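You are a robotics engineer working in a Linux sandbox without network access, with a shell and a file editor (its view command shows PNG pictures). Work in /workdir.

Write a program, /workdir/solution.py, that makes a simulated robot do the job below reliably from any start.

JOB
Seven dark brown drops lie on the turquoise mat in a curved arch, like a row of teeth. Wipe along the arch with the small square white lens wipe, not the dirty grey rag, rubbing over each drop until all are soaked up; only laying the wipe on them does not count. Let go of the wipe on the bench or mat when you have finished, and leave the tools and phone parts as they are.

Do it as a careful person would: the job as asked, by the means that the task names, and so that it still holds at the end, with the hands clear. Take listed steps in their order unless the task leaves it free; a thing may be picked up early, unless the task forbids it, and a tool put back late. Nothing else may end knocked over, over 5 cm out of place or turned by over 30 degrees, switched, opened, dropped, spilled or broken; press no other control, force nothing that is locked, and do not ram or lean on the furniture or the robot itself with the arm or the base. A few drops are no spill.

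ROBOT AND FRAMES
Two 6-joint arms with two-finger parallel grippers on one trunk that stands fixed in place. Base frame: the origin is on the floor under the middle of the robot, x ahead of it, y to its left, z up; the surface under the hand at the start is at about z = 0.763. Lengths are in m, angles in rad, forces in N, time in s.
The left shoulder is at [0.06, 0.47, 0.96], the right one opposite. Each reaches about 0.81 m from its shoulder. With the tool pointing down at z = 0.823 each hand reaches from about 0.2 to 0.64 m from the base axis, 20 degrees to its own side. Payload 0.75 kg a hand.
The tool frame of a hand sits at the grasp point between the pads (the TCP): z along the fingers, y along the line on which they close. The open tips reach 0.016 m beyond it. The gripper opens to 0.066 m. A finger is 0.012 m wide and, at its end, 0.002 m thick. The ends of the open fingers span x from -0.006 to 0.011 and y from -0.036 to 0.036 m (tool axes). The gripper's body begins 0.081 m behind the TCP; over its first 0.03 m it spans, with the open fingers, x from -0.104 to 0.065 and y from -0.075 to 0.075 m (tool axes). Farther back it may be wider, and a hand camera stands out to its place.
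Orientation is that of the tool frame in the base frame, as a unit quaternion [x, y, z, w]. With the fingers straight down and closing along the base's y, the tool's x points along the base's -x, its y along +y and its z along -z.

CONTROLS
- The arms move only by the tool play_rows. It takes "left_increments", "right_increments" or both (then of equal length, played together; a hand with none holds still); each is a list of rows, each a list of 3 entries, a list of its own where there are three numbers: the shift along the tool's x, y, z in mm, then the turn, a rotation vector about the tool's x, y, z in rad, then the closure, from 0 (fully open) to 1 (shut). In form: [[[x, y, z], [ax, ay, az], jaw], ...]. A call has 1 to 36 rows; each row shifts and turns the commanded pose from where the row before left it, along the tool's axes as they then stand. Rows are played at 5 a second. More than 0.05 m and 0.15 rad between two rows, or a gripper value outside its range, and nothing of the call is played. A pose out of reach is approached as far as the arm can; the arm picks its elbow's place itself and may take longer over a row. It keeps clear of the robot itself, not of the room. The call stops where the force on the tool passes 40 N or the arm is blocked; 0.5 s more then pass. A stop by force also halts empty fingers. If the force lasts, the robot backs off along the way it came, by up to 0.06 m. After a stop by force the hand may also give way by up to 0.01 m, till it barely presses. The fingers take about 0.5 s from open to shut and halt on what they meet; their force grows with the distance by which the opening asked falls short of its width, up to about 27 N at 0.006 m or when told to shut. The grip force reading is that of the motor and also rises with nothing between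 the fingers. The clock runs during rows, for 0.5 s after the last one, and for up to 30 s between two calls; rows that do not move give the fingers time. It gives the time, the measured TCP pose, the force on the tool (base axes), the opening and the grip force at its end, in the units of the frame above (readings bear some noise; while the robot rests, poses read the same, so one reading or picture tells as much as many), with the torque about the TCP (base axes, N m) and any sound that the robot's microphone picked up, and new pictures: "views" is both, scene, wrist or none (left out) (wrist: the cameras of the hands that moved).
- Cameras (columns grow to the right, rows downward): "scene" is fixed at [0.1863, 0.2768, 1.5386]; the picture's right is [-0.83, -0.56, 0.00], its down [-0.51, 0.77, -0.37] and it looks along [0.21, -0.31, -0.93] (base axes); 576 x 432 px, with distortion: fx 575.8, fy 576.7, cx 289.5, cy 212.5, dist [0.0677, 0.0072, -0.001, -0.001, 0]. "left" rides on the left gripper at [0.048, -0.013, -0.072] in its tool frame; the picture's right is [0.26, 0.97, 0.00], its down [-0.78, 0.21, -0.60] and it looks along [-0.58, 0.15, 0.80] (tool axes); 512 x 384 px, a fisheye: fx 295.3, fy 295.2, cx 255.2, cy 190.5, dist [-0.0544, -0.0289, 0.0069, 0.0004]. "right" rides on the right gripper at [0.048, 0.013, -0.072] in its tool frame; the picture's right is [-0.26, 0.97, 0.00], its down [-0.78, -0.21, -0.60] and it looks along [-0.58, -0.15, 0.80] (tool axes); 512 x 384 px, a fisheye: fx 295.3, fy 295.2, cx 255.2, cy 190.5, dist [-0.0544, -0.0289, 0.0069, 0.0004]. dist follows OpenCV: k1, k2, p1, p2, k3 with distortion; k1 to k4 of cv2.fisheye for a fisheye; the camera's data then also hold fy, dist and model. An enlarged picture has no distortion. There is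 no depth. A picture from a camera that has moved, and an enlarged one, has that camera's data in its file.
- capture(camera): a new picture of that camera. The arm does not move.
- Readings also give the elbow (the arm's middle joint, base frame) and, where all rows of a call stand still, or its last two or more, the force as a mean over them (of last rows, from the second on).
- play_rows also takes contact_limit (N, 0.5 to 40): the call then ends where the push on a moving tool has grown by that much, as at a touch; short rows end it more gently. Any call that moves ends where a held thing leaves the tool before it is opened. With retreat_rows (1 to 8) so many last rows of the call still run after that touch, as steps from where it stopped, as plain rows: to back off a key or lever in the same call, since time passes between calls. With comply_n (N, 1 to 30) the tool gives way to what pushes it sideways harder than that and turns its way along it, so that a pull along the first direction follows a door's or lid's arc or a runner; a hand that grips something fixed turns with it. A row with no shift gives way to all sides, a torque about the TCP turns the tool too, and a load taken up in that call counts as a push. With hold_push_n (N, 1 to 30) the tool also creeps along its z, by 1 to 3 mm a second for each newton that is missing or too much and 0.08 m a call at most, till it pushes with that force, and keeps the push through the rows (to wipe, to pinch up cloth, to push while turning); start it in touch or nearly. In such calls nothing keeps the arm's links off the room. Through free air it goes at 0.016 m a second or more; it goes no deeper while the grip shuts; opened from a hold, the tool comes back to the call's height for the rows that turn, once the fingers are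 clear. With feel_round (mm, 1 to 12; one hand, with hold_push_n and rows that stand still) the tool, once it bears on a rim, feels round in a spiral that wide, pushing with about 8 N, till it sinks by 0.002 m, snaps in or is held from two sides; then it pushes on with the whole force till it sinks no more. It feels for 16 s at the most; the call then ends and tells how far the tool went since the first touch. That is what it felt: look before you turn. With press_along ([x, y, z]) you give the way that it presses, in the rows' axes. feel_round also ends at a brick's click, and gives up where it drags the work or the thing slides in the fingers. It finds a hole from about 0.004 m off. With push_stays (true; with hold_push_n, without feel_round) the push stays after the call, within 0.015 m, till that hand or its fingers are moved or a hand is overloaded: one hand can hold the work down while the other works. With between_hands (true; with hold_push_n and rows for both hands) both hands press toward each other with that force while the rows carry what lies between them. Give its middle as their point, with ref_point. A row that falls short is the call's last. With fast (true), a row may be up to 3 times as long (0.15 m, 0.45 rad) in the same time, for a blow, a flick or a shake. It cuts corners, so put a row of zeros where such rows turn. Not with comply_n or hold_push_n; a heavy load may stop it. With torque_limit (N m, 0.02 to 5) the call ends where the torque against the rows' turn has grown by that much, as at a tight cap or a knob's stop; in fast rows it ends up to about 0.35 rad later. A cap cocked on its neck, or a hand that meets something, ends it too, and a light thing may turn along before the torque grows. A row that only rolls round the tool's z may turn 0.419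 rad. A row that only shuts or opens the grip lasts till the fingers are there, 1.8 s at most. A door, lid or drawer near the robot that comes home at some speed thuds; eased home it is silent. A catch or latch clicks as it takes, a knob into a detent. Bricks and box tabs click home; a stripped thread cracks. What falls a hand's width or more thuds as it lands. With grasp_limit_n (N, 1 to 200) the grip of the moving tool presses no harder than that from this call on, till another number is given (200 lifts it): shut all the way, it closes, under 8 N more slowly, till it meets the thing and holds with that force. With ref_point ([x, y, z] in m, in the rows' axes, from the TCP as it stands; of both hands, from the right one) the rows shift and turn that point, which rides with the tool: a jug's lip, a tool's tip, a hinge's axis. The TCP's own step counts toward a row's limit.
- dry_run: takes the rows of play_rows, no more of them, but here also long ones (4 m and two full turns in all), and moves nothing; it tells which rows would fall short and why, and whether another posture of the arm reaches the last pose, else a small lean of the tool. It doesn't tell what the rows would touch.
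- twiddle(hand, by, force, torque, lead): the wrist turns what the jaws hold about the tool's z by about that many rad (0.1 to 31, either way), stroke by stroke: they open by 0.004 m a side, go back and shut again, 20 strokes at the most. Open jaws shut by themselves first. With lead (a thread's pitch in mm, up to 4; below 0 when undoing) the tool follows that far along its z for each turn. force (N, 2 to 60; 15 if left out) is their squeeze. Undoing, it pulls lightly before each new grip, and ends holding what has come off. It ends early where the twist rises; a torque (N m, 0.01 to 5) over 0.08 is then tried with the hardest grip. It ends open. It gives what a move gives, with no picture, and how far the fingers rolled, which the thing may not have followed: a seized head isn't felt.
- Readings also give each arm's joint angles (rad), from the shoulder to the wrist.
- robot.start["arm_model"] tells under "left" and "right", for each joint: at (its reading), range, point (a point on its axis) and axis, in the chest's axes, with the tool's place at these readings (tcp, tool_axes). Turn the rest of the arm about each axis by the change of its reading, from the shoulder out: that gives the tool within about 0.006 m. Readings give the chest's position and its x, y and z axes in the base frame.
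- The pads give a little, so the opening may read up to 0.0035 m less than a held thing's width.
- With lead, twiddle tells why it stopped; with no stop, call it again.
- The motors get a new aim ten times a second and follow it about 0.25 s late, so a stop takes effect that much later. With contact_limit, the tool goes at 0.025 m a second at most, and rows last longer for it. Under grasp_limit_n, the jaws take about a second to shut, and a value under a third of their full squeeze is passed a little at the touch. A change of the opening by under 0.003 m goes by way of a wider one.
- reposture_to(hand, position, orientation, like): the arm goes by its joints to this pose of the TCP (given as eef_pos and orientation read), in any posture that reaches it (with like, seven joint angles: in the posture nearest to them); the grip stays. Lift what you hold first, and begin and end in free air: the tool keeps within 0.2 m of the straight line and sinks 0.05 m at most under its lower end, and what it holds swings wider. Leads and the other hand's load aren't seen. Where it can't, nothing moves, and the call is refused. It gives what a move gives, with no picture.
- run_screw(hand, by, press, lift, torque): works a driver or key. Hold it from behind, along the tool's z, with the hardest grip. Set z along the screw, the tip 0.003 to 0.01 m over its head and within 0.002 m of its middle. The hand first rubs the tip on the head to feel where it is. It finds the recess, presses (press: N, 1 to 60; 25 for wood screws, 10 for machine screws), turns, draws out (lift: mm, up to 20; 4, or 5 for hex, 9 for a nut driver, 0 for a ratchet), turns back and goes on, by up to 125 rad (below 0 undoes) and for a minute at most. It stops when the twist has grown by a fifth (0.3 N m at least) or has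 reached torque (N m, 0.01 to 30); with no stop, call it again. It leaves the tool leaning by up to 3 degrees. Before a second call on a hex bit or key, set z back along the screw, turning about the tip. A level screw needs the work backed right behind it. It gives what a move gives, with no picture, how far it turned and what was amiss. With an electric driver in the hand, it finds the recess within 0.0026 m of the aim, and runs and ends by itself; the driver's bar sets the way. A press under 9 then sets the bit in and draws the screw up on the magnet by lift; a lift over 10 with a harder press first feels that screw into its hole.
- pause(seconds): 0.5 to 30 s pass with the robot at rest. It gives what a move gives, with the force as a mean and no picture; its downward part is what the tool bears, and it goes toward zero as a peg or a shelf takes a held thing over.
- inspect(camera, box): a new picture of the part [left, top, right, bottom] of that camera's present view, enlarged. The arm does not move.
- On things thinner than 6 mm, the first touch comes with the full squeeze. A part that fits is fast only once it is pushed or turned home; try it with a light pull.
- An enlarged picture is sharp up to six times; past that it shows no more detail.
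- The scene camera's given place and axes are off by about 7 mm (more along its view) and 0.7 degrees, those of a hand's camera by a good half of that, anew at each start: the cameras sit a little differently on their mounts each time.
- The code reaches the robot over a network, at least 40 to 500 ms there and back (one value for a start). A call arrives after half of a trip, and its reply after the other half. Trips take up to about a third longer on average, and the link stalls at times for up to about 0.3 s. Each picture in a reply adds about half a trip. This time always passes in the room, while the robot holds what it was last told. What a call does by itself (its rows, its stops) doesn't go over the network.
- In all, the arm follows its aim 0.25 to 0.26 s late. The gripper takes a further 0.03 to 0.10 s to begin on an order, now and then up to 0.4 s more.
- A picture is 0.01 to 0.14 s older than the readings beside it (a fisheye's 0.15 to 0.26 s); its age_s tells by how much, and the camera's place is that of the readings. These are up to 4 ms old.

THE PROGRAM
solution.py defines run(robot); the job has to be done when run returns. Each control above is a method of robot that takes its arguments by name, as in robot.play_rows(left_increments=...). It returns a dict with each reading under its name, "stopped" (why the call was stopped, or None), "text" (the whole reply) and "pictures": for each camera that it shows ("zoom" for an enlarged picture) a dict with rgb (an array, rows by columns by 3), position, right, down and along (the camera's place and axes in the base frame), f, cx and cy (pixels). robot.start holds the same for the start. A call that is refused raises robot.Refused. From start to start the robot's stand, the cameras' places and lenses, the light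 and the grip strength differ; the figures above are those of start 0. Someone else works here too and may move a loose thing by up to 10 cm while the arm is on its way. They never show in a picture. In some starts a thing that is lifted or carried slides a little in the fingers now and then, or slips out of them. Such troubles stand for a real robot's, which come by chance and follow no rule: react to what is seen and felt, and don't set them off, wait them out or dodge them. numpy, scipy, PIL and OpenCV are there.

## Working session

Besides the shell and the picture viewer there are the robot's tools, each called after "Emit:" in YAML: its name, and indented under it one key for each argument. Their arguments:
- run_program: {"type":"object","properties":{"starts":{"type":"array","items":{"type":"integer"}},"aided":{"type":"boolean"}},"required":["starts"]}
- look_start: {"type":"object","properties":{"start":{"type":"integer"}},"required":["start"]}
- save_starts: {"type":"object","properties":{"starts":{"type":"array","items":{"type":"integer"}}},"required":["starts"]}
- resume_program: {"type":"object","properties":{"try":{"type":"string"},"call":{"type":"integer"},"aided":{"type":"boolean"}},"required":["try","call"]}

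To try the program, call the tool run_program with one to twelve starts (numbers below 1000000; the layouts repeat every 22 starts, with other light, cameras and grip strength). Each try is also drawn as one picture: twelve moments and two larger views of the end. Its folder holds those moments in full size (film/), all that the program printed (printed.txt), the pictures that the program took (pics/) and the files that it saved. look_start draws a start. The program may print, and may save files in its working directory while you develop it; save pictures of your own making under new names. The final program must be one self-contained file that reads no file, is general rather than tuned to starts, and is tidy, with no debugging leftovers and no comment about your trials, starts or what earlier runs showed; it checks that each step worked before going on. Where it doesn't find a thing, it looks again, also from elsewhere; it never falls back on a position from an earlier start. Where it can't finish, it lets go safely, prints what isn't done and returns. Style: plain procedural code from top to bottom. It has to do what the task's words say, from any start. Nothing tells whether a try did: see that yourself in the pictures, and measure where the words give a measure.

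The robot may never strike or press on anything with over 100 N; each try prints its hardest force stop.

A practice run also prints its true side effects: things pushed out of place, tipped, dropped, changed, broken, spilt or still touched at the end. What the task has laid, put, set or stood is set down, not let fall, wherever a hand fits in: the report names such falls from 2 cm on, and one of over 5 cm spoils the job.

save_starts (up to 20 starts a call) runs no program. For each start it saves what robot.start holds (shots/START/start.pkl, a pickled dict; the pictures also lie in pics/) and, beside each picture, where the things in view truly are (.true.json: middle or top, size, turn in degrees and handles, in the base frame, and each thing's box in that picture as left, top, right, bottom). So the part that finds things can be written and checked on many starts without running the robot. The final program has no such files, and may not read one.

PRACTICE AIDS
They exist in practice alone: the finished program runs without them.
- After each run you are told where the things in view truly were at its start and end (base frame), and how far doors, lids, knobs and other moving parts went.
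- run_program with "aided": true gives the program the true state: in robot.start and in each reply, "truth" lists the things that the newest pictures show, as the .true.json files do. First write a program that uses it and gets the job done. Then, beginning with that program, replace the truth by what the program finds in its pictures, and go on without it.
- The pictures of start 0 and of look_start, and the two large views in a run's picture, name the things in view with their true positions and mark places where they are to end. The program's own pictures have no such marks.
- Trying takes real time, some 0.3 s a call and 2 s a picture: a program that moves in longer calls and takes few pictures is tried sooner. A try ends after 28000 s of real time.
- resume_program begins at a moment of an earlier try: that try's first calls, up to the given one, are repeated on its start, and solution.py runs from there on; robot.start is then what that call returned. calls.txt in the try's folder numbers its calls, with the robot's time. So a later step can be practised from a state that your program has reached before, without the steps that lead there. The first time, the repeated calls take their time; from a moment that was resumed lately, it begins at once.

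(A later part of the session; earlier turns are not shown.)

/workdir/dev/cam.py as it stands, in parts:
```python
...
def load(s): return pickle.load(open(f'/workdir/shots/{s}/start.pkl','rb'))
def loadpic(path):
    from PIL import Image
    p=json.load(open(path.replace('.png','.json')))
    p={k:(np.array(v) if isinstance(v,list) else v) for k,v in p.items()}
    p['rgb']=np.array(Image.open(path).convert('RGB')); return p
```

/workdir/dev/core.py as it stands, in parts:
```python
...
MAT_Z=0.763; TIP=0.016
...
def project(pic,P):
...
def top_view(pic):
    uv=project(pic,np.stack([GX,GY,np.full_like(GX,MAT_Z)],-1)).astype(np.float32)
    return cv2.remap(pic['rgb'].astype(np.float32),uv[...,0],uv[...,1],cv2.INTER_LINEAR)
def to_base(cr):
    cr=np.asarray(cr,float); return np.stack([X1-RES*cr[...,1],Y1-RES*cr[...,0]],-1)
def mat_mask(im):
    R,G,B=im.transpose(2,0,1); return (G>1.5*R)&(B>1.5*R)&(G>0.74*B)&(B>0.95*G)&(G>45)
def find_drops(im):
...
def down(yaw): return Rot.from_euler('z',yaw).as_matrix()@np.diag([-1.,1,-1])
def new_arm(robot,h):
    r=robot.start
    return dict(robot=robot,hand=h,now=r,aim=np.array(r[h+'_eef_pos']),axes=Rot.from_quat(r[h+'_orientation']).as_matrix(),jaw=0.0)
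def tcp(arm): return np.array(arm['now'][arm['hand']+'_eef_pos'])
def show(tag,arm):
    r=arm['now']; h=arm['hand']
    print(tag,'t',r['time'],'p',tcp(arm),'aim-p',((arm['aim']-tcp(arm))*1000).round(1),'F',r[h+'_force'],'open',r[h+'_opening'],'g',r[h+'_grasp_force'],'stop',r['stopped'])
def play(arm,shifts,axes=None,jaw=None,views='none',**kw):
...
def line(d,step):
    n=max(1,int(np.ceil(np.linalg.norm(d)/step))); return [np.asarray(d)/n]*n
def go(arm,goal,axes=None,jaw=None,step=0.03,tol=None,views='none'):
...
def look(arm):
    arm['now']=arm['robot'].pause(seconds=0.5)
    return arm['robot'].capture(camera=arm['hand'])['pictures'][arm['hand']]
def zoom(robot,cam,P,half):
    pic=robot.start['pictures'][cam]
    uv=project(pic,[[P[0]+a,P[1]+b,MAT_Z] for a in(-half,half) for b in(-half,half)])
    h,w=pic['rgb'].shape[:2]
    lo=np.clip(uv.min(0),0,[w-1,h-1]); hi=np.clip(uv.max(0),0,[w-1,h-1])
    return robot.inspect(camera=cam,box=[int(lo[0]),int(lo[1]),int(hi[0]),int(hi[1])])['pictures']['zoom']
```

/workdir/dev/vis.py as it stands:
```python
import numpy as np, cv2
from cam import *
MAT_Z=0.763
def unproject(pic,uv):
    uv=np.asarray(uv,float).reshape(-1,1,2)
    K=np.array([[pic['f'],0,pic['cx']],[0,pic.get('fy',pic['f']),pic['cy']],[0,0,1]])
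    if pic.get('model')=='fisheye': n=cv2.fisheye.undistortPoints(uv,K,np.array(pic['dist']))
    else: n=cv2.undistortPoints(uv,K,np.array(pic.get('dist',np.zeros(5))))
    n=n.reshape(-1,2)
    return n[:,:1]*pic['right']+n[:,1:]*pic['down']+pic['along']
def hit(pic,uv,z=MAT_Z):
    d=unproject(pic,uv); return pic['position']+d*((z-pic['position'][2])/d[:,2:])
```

View /tmp/a.png

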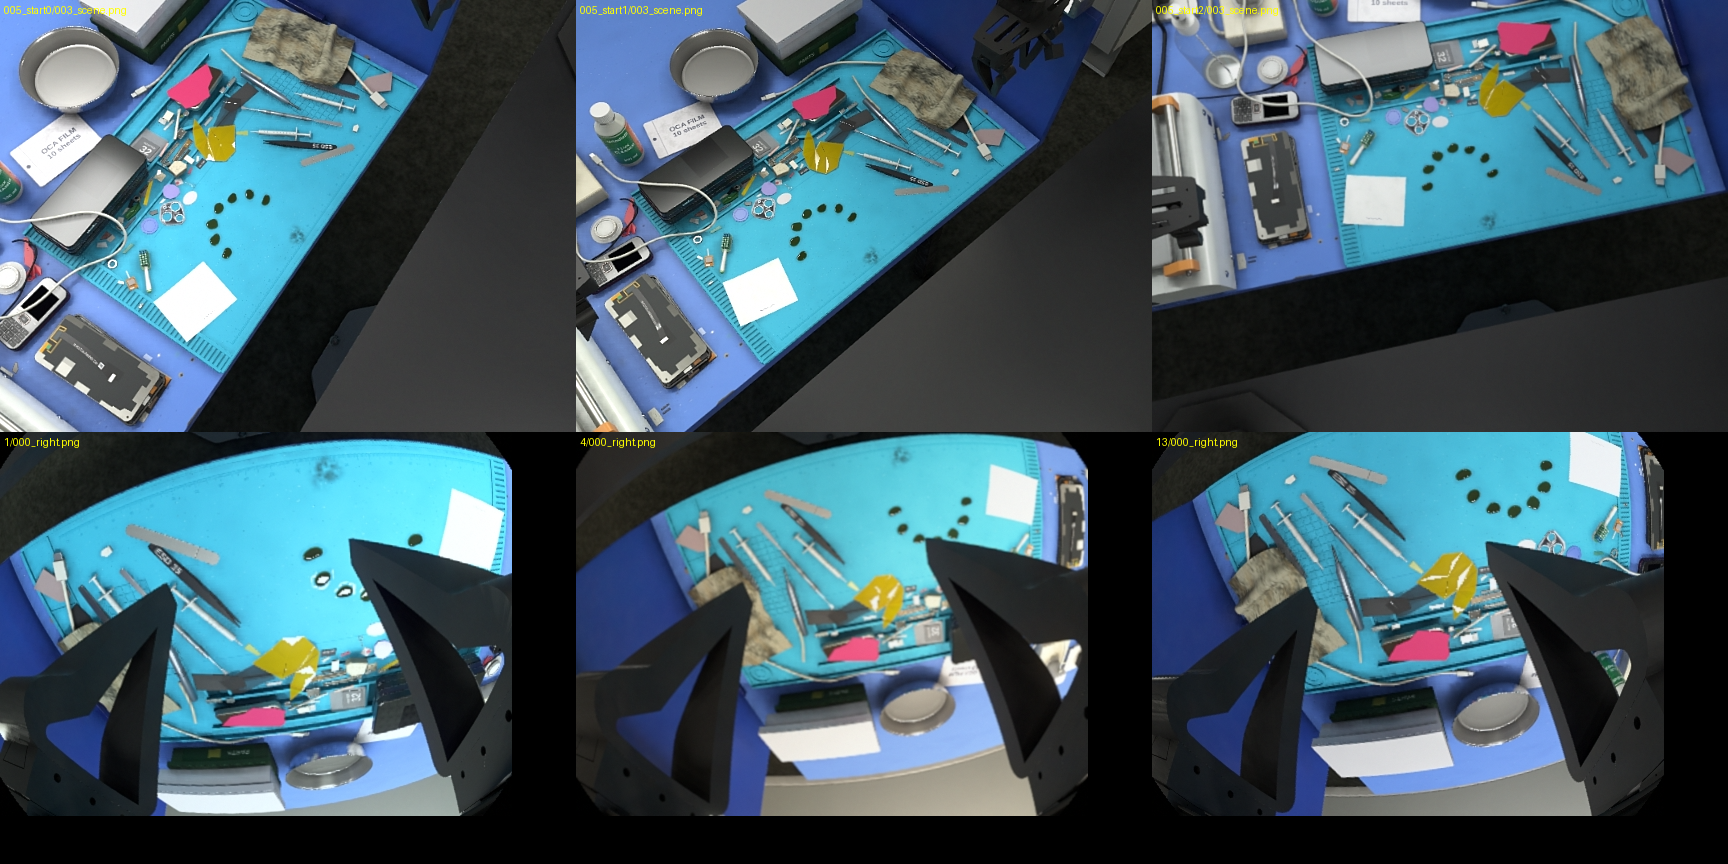

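View /tmp/b.png

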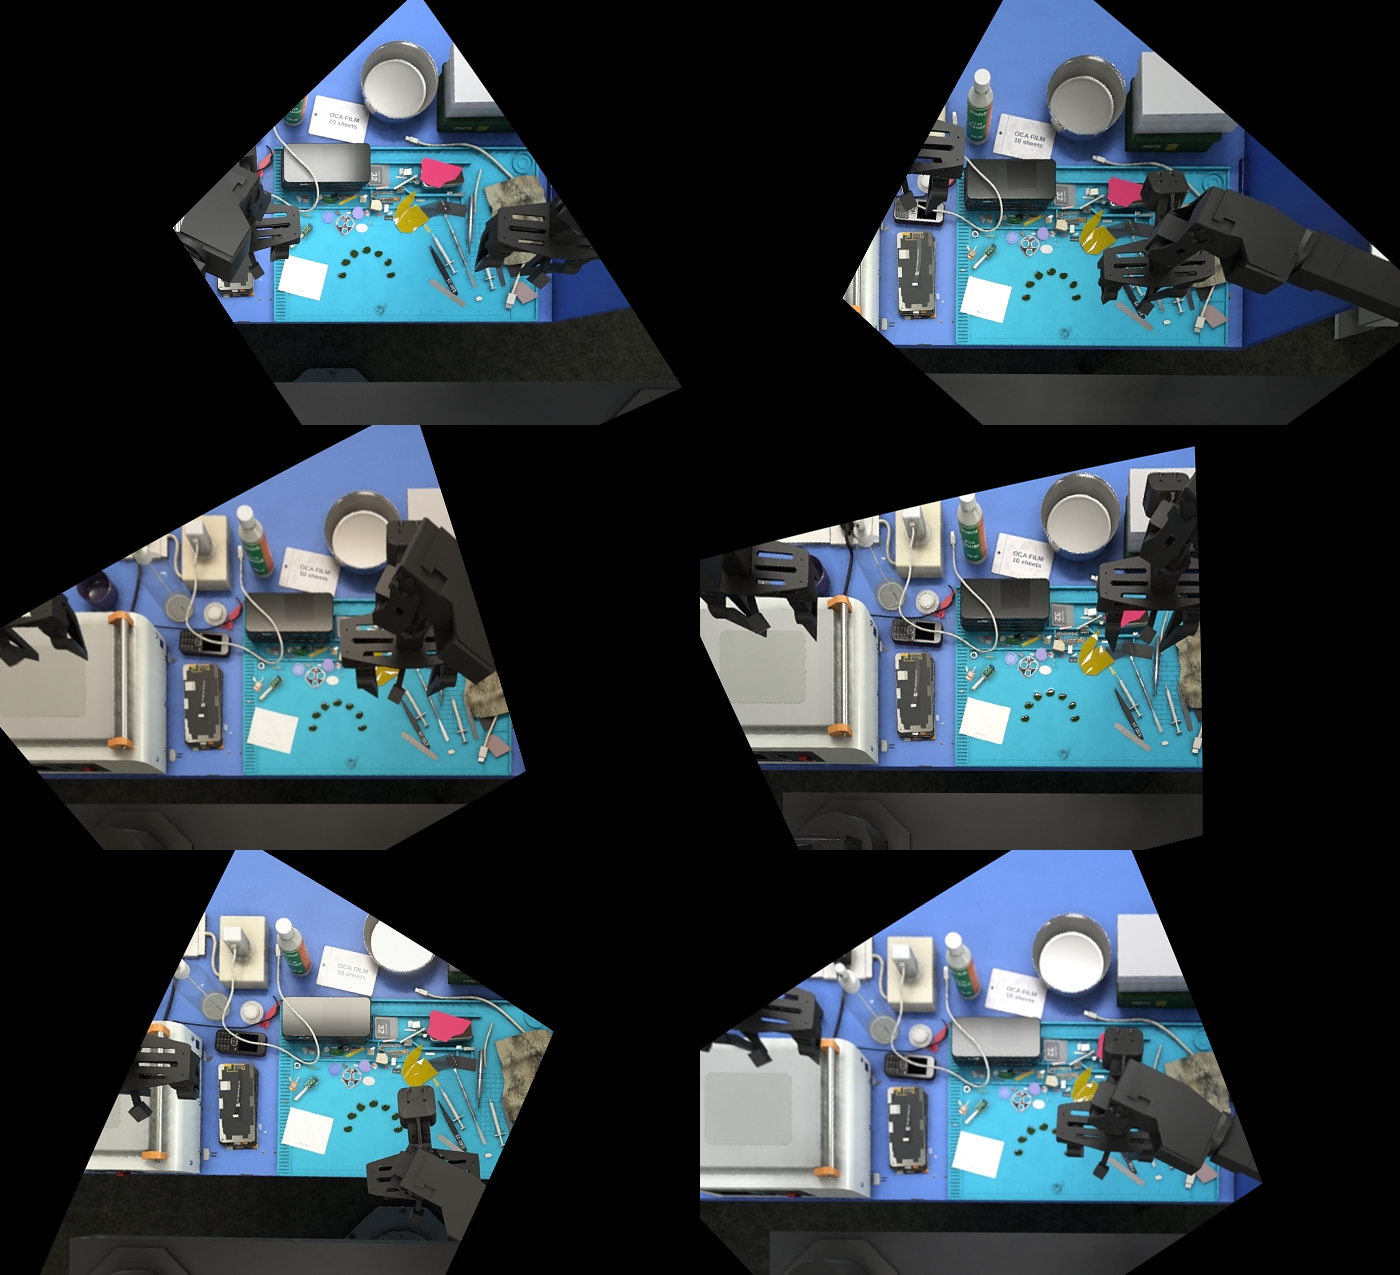

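```bash
cd /workdir/dev; cat > pnp.py <<'E'
from core import *
from cam import loadpic
from vis import unproject
import glob,re,ast,itertools
from scipy.optimize import least_squares
CAM=np.array([0.048,-0.013,-0.072]); CR=np.array([[0.26,0.97,0],[-0.78,0.21,-0.6],[-0.58,0.15,0.8]])
u,_,vt=np.linalg.svd(CR); CR=u@vt
def tool_of(pic):
    M=np.array([pic['right'],pic['down'],pic['along']]); R=M.T@CR
    return pic['position']-R@CAM,R
def moved(pic,x):
    p,R=tool_of(pic); tip=p+TIP*R[:,2]; Q=Rot.from_rotvec(x[3:]).as_matrix()
    return dict(pic,position=tip+x[:3]+Q@(pic['position']-tip),right=Q@pic['right'],down=Q@pic['down'],along=Q@pic['along'])
def corners(im):
    mat=mat_mask(im); m=np.median(im[mat],0); R,G,B=im.transpose(2,0,1)
    w=((R>0.78*B)&(B>0.8*R)&(G>0.9*m[1])).astype(np.uint8); w=cv2.morphologyEx(w,cv2.MORPH_OPEN,np.ones((3,3)))
    for c in cv2.findContours(w,cv2.RETR_EXTERNAL,cv2.CHAIN_APPROX_NONE)[0]:
        if 3000<cv2.contourArea(c)<9000:
            q=cv2.approxPolyDP(c,5,True)
            if len(q)==4: return to_base(q[:,0])
    return np.zeros((0,2))
if __name__=='__main__':
  for s in range(3):
    d=f'../runs/005_start{s}'; L=open(d+'/printed.txt').read().split('\n')
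    D=np.array(ast.literal_eval(L[0][2:])); W=np.array(ast.literal_eval(L[1][2:])); TW=np.array(ast.literal_eval(L[2][3:]))
    D=D+TW[:,:2].mean(0)-W.mean(0); P=np.vstack([np.c_[D,np.full(7,MAT_Z)],TW])
    for f in sorted(glob.glob(d+'/pics/*_left.png'))[1:7]:
        pic=loadpic(f); im=top_view(pic); Q=np.vstack([find_drops(im),corners(im)])
        if len(Q)<4: continue
        uv=project(pic,np.c_[Q,np.full(len(Q),MAT_Z)])
        best=None
        for a in np.arange(-.03,.031,.005):
          for b in np.arange(-.03,.031,.005):
            dd=np.linalg.norm((Q+[a,b])[:,None]-P[None,:,:2],axis=2); c=dd.min(1).sum()
            if best is None or c<best[0]: best=(c,dd.argmin(1))
        r=least_squares(lambda x:np.r_[(project(moved(pic,x),P[best[1]])-uv).ravel(),x[:3]/0.03,x[3:]/0.2],np.zeros(6),x_scale=0.01)
        print(s,f[-12:],len(Q),tool_of(pic)[0],'tip err mm',(r.x[:3]*1000).round(1),'deg',np.degrees(r.x[3:]).round(1),'rms',np.sqrt(np.mean(r.fun**2)).round(2))
E
python3 pnp.py
```

```text
0 008_left.png 7 [0.4436 0.0681 0.8704] tip err mm [-7.1  0.1  9.4] deg [-2.  -0.2  2.9] rms 0.2
0 012_left.png 6 [0.3967 0.1921 0.8602] tip err mm [-1.1 -6.5 15.8] deg [-0.1  2.6  3.8] rms 0.91
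0 024_left.png 5 [0.398  0.1922 0.779 ] tip err mm [-1.5 -2.9  8.1] deg [-2.2  0.3  4.7] rms 0.14
0 028_left.png 6 [0.3908 0.1976 0.8078] tip err mm [-2.7 -2.6  9.8] deg [-1.9  0.8  4.4] rms 0.18
1 007_left.png 6 [0.3924 0.113  0.8714] tip err mm [-0.3 -1.9 -6.6] deg [ 0.8 -1.6 -3. ] rms 0.24
1 011_left.png 6 [0.3495 0.2413 0.8625] tip err mm [-1.  -2.8 -3. ] deg [ 3.3 -1.7 -3.3] rms 0.37
1 026_left.png 5 [0.3421 0.2472 0.8124] tip err mm [-1.1 -3.8 -7.4] deg [ 2.2 -1.9 -3.8] rms 0.2
2 008_left.png 5 [0.4433 0.1138 0.8721] tip err mm [ 5.8  3.6 -5.4] deg [ 3.  -1.7 -0.7] rms 0.14
2 011_left.png 6 [0.3986 0.2393 0.8629] tip err mm [ 6.   3.6 -1.5] deg [ 3.1 -0.2 -1.6] rms 1.07
```

```bash
cd /workdir; cat > dev/exp.py <<'E'
def touch(arm,push,first=6):
    n=first
    for _ in range(5):
        z=tcp(arm)[2]
        play(arm,[[0,0,0]]*n,hold_push_n=push); n=4
        if z-tcp(arm)[2]<0.001 and tcp(arm)[2]<MAT_Z+TIP+0.008: break
    show('touch',arm)
def lift(arm,h):
    arm['aim'][2]=tcp(arm)[2]-0.01
    go(arm,[*arm['aim'][:2],MAT_Z+TIP+h],step=0.01); show('lift',arm)
def slide(arm,q,push,step=0.004,lead=0.006,dwell=0):
    d=q-tcp(arm)[:2]; T=d/np.linalg.norm(d)
    s=d+lead*(T-arm.get('T',np.zeros(2))); arm['T']=T
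    kw=dict(hold_push_n=push) if push else {}
    play(arm,line([*s,0],step)+[np.zeros(3)]*dwell,**kw); show('slide err %s'%((tcp(arm)[:2]-q)*1000).round(1),arm)
def wipe_truth(r):
    return [x for x in r['truth'] if x['name']=='lens wipe']
def side(S,P,w=62):
    u,v=project(S['pic'],np.array([P[0],P[1],0.77]))
    r=S['robot'].inspect(camera='right',box=[int(max(0,u-w)),int(max(0,v-w*.75)),int(min(511,u+w)),int(min(383,v+w*.75))])
    for x in wipe_truth(r): print('    wipe',x['centre'],x['own_corners'],x['lies_open'])
def setup(robot):
    L=new_arm(robot,'left'); Rr=new_arm(robot,'right')
    tw=wipe_truth(robot.start)[0]; c=np.array(tw['centre'][:2])
    D=np.array([(0.3943,0.1111),(0.4203,0.1046),(0.4376,0.0877),(0.445,0.0626),(0.4376,0.0391),(0.420,0.0197),(0.3949,0.0139)])+c-[0.39,0.19]
    mid=D.mean(0)
    go(Rr,[mid[0]-0.05,mid[1]-0.235,0.95],down(np.radians(80))); go(Rr,[mid[0]-0.05,mid[1]-0.235,0.86]); show('R',Rr)
    Rr['pic']=look(Rr)
    return L,Rr,c,D,mid
def away(L,c,mid,robot):
    go(L,[c[0]-0.02,c[1]+0.12,0.92]); show('away',L); zoom(robot,'scene',mid,0.08)
def which(robot,table):
    p=np.array(robot.start['left_eef_pos'])
    return min(table,key=lambda k:np.linalg.norm(p-table[k]))
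E
cat > dev/mk.py <<'E'
import sys,pickle
starts=[int(a) for a in sys.argv[2:]]
T={i:pickle.load(open(f'/workdir/shots/{s}/start.pkl','rb'))['left_eef_pos'] for i,s in enumerate(starts)}
open('/workdir/solution.py','w').write(open('/workdir/dev/core.py').read()+open('/workdir/dev/exp.py').read()+f'TABLE={T}\n'+open(sys.argv[1]).read())
E
cat > dev/e4.py <<'E'
def run(robot):
    v=which(robot,TABLE); print('variant',v)
    L,S,c,D,mid=setup(robot)
    A=down(np.radians(-14))
    path=np.array([D[0]+0.5*(D[0]-D[1]),*D,D[-1]+0.5*(D[-1]-D[-2])])
    jaw=[0.3,0.05,0.3,0.3,0.68,0.68][v]
    g=c+[0.008,0]
    go(L,[*g,0.86],A,jaw); go(L,[*g,0.795],tol=0.004)
    touch(L,4); side(S,c)
    if v in (0,1,5):
        slide(L,(c+path[0])/2,3); side(S,tcp(L))
        for q in path:
            slide(L,q,3); side(S,q)
        look(L)
        play(L,[[0,0,0]]*2,hold_push_n=3)
        slide(L,path[-1]+[-0.025,0.02],3); side(S,tcp(L))
        lift(L,0.05); side(S,tcp(L))
    else:
        for j in np.linspace(jaw,1,5)[1:]:
            play(L,[[0,0,0]],jaw=float(j),hold_push_n=4,**({'grasp_limit_n':4} if v==2 else {})); show('close',L)
        z0=tcp(L)[2]; side(S,c)
        lift(L,0.035); side(S,c)
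        if v==2:
            go(L,[*path[0],0.815]); go(L,[*path[0],z0+0.005],tol=0.002); show('hover',L)
            for q in path[1:]:
                d=np.array([*q,z0+0.005])-tcp(L); d[2]*=0.5
                play(L,line(d,0.004)); show('hov',L); side(S,q)
        if v==3:
            for q in D:
                go(L,[*q,0.815]); go(L,[*q,0.79],tol=0.003); touch(L,2); robot.pause(seconds=2); side(S,q); lift(L,0.035)
        if v==4:
            go(L,[*path[0],0.815]); go(L,[*path[0],0.79],tol=0.004); touch(L,1)
            for q in path[1:]:
                slide(L,q,1,dwell=5); side(S,q)
        look(L); lift(L,0.05); side(S,tcp(L))
    away(L,c,mid,robot)
E
python3 dev/mk.py dev/e4.py 1 2 5 7 10 11
```

```text
(no output)
```

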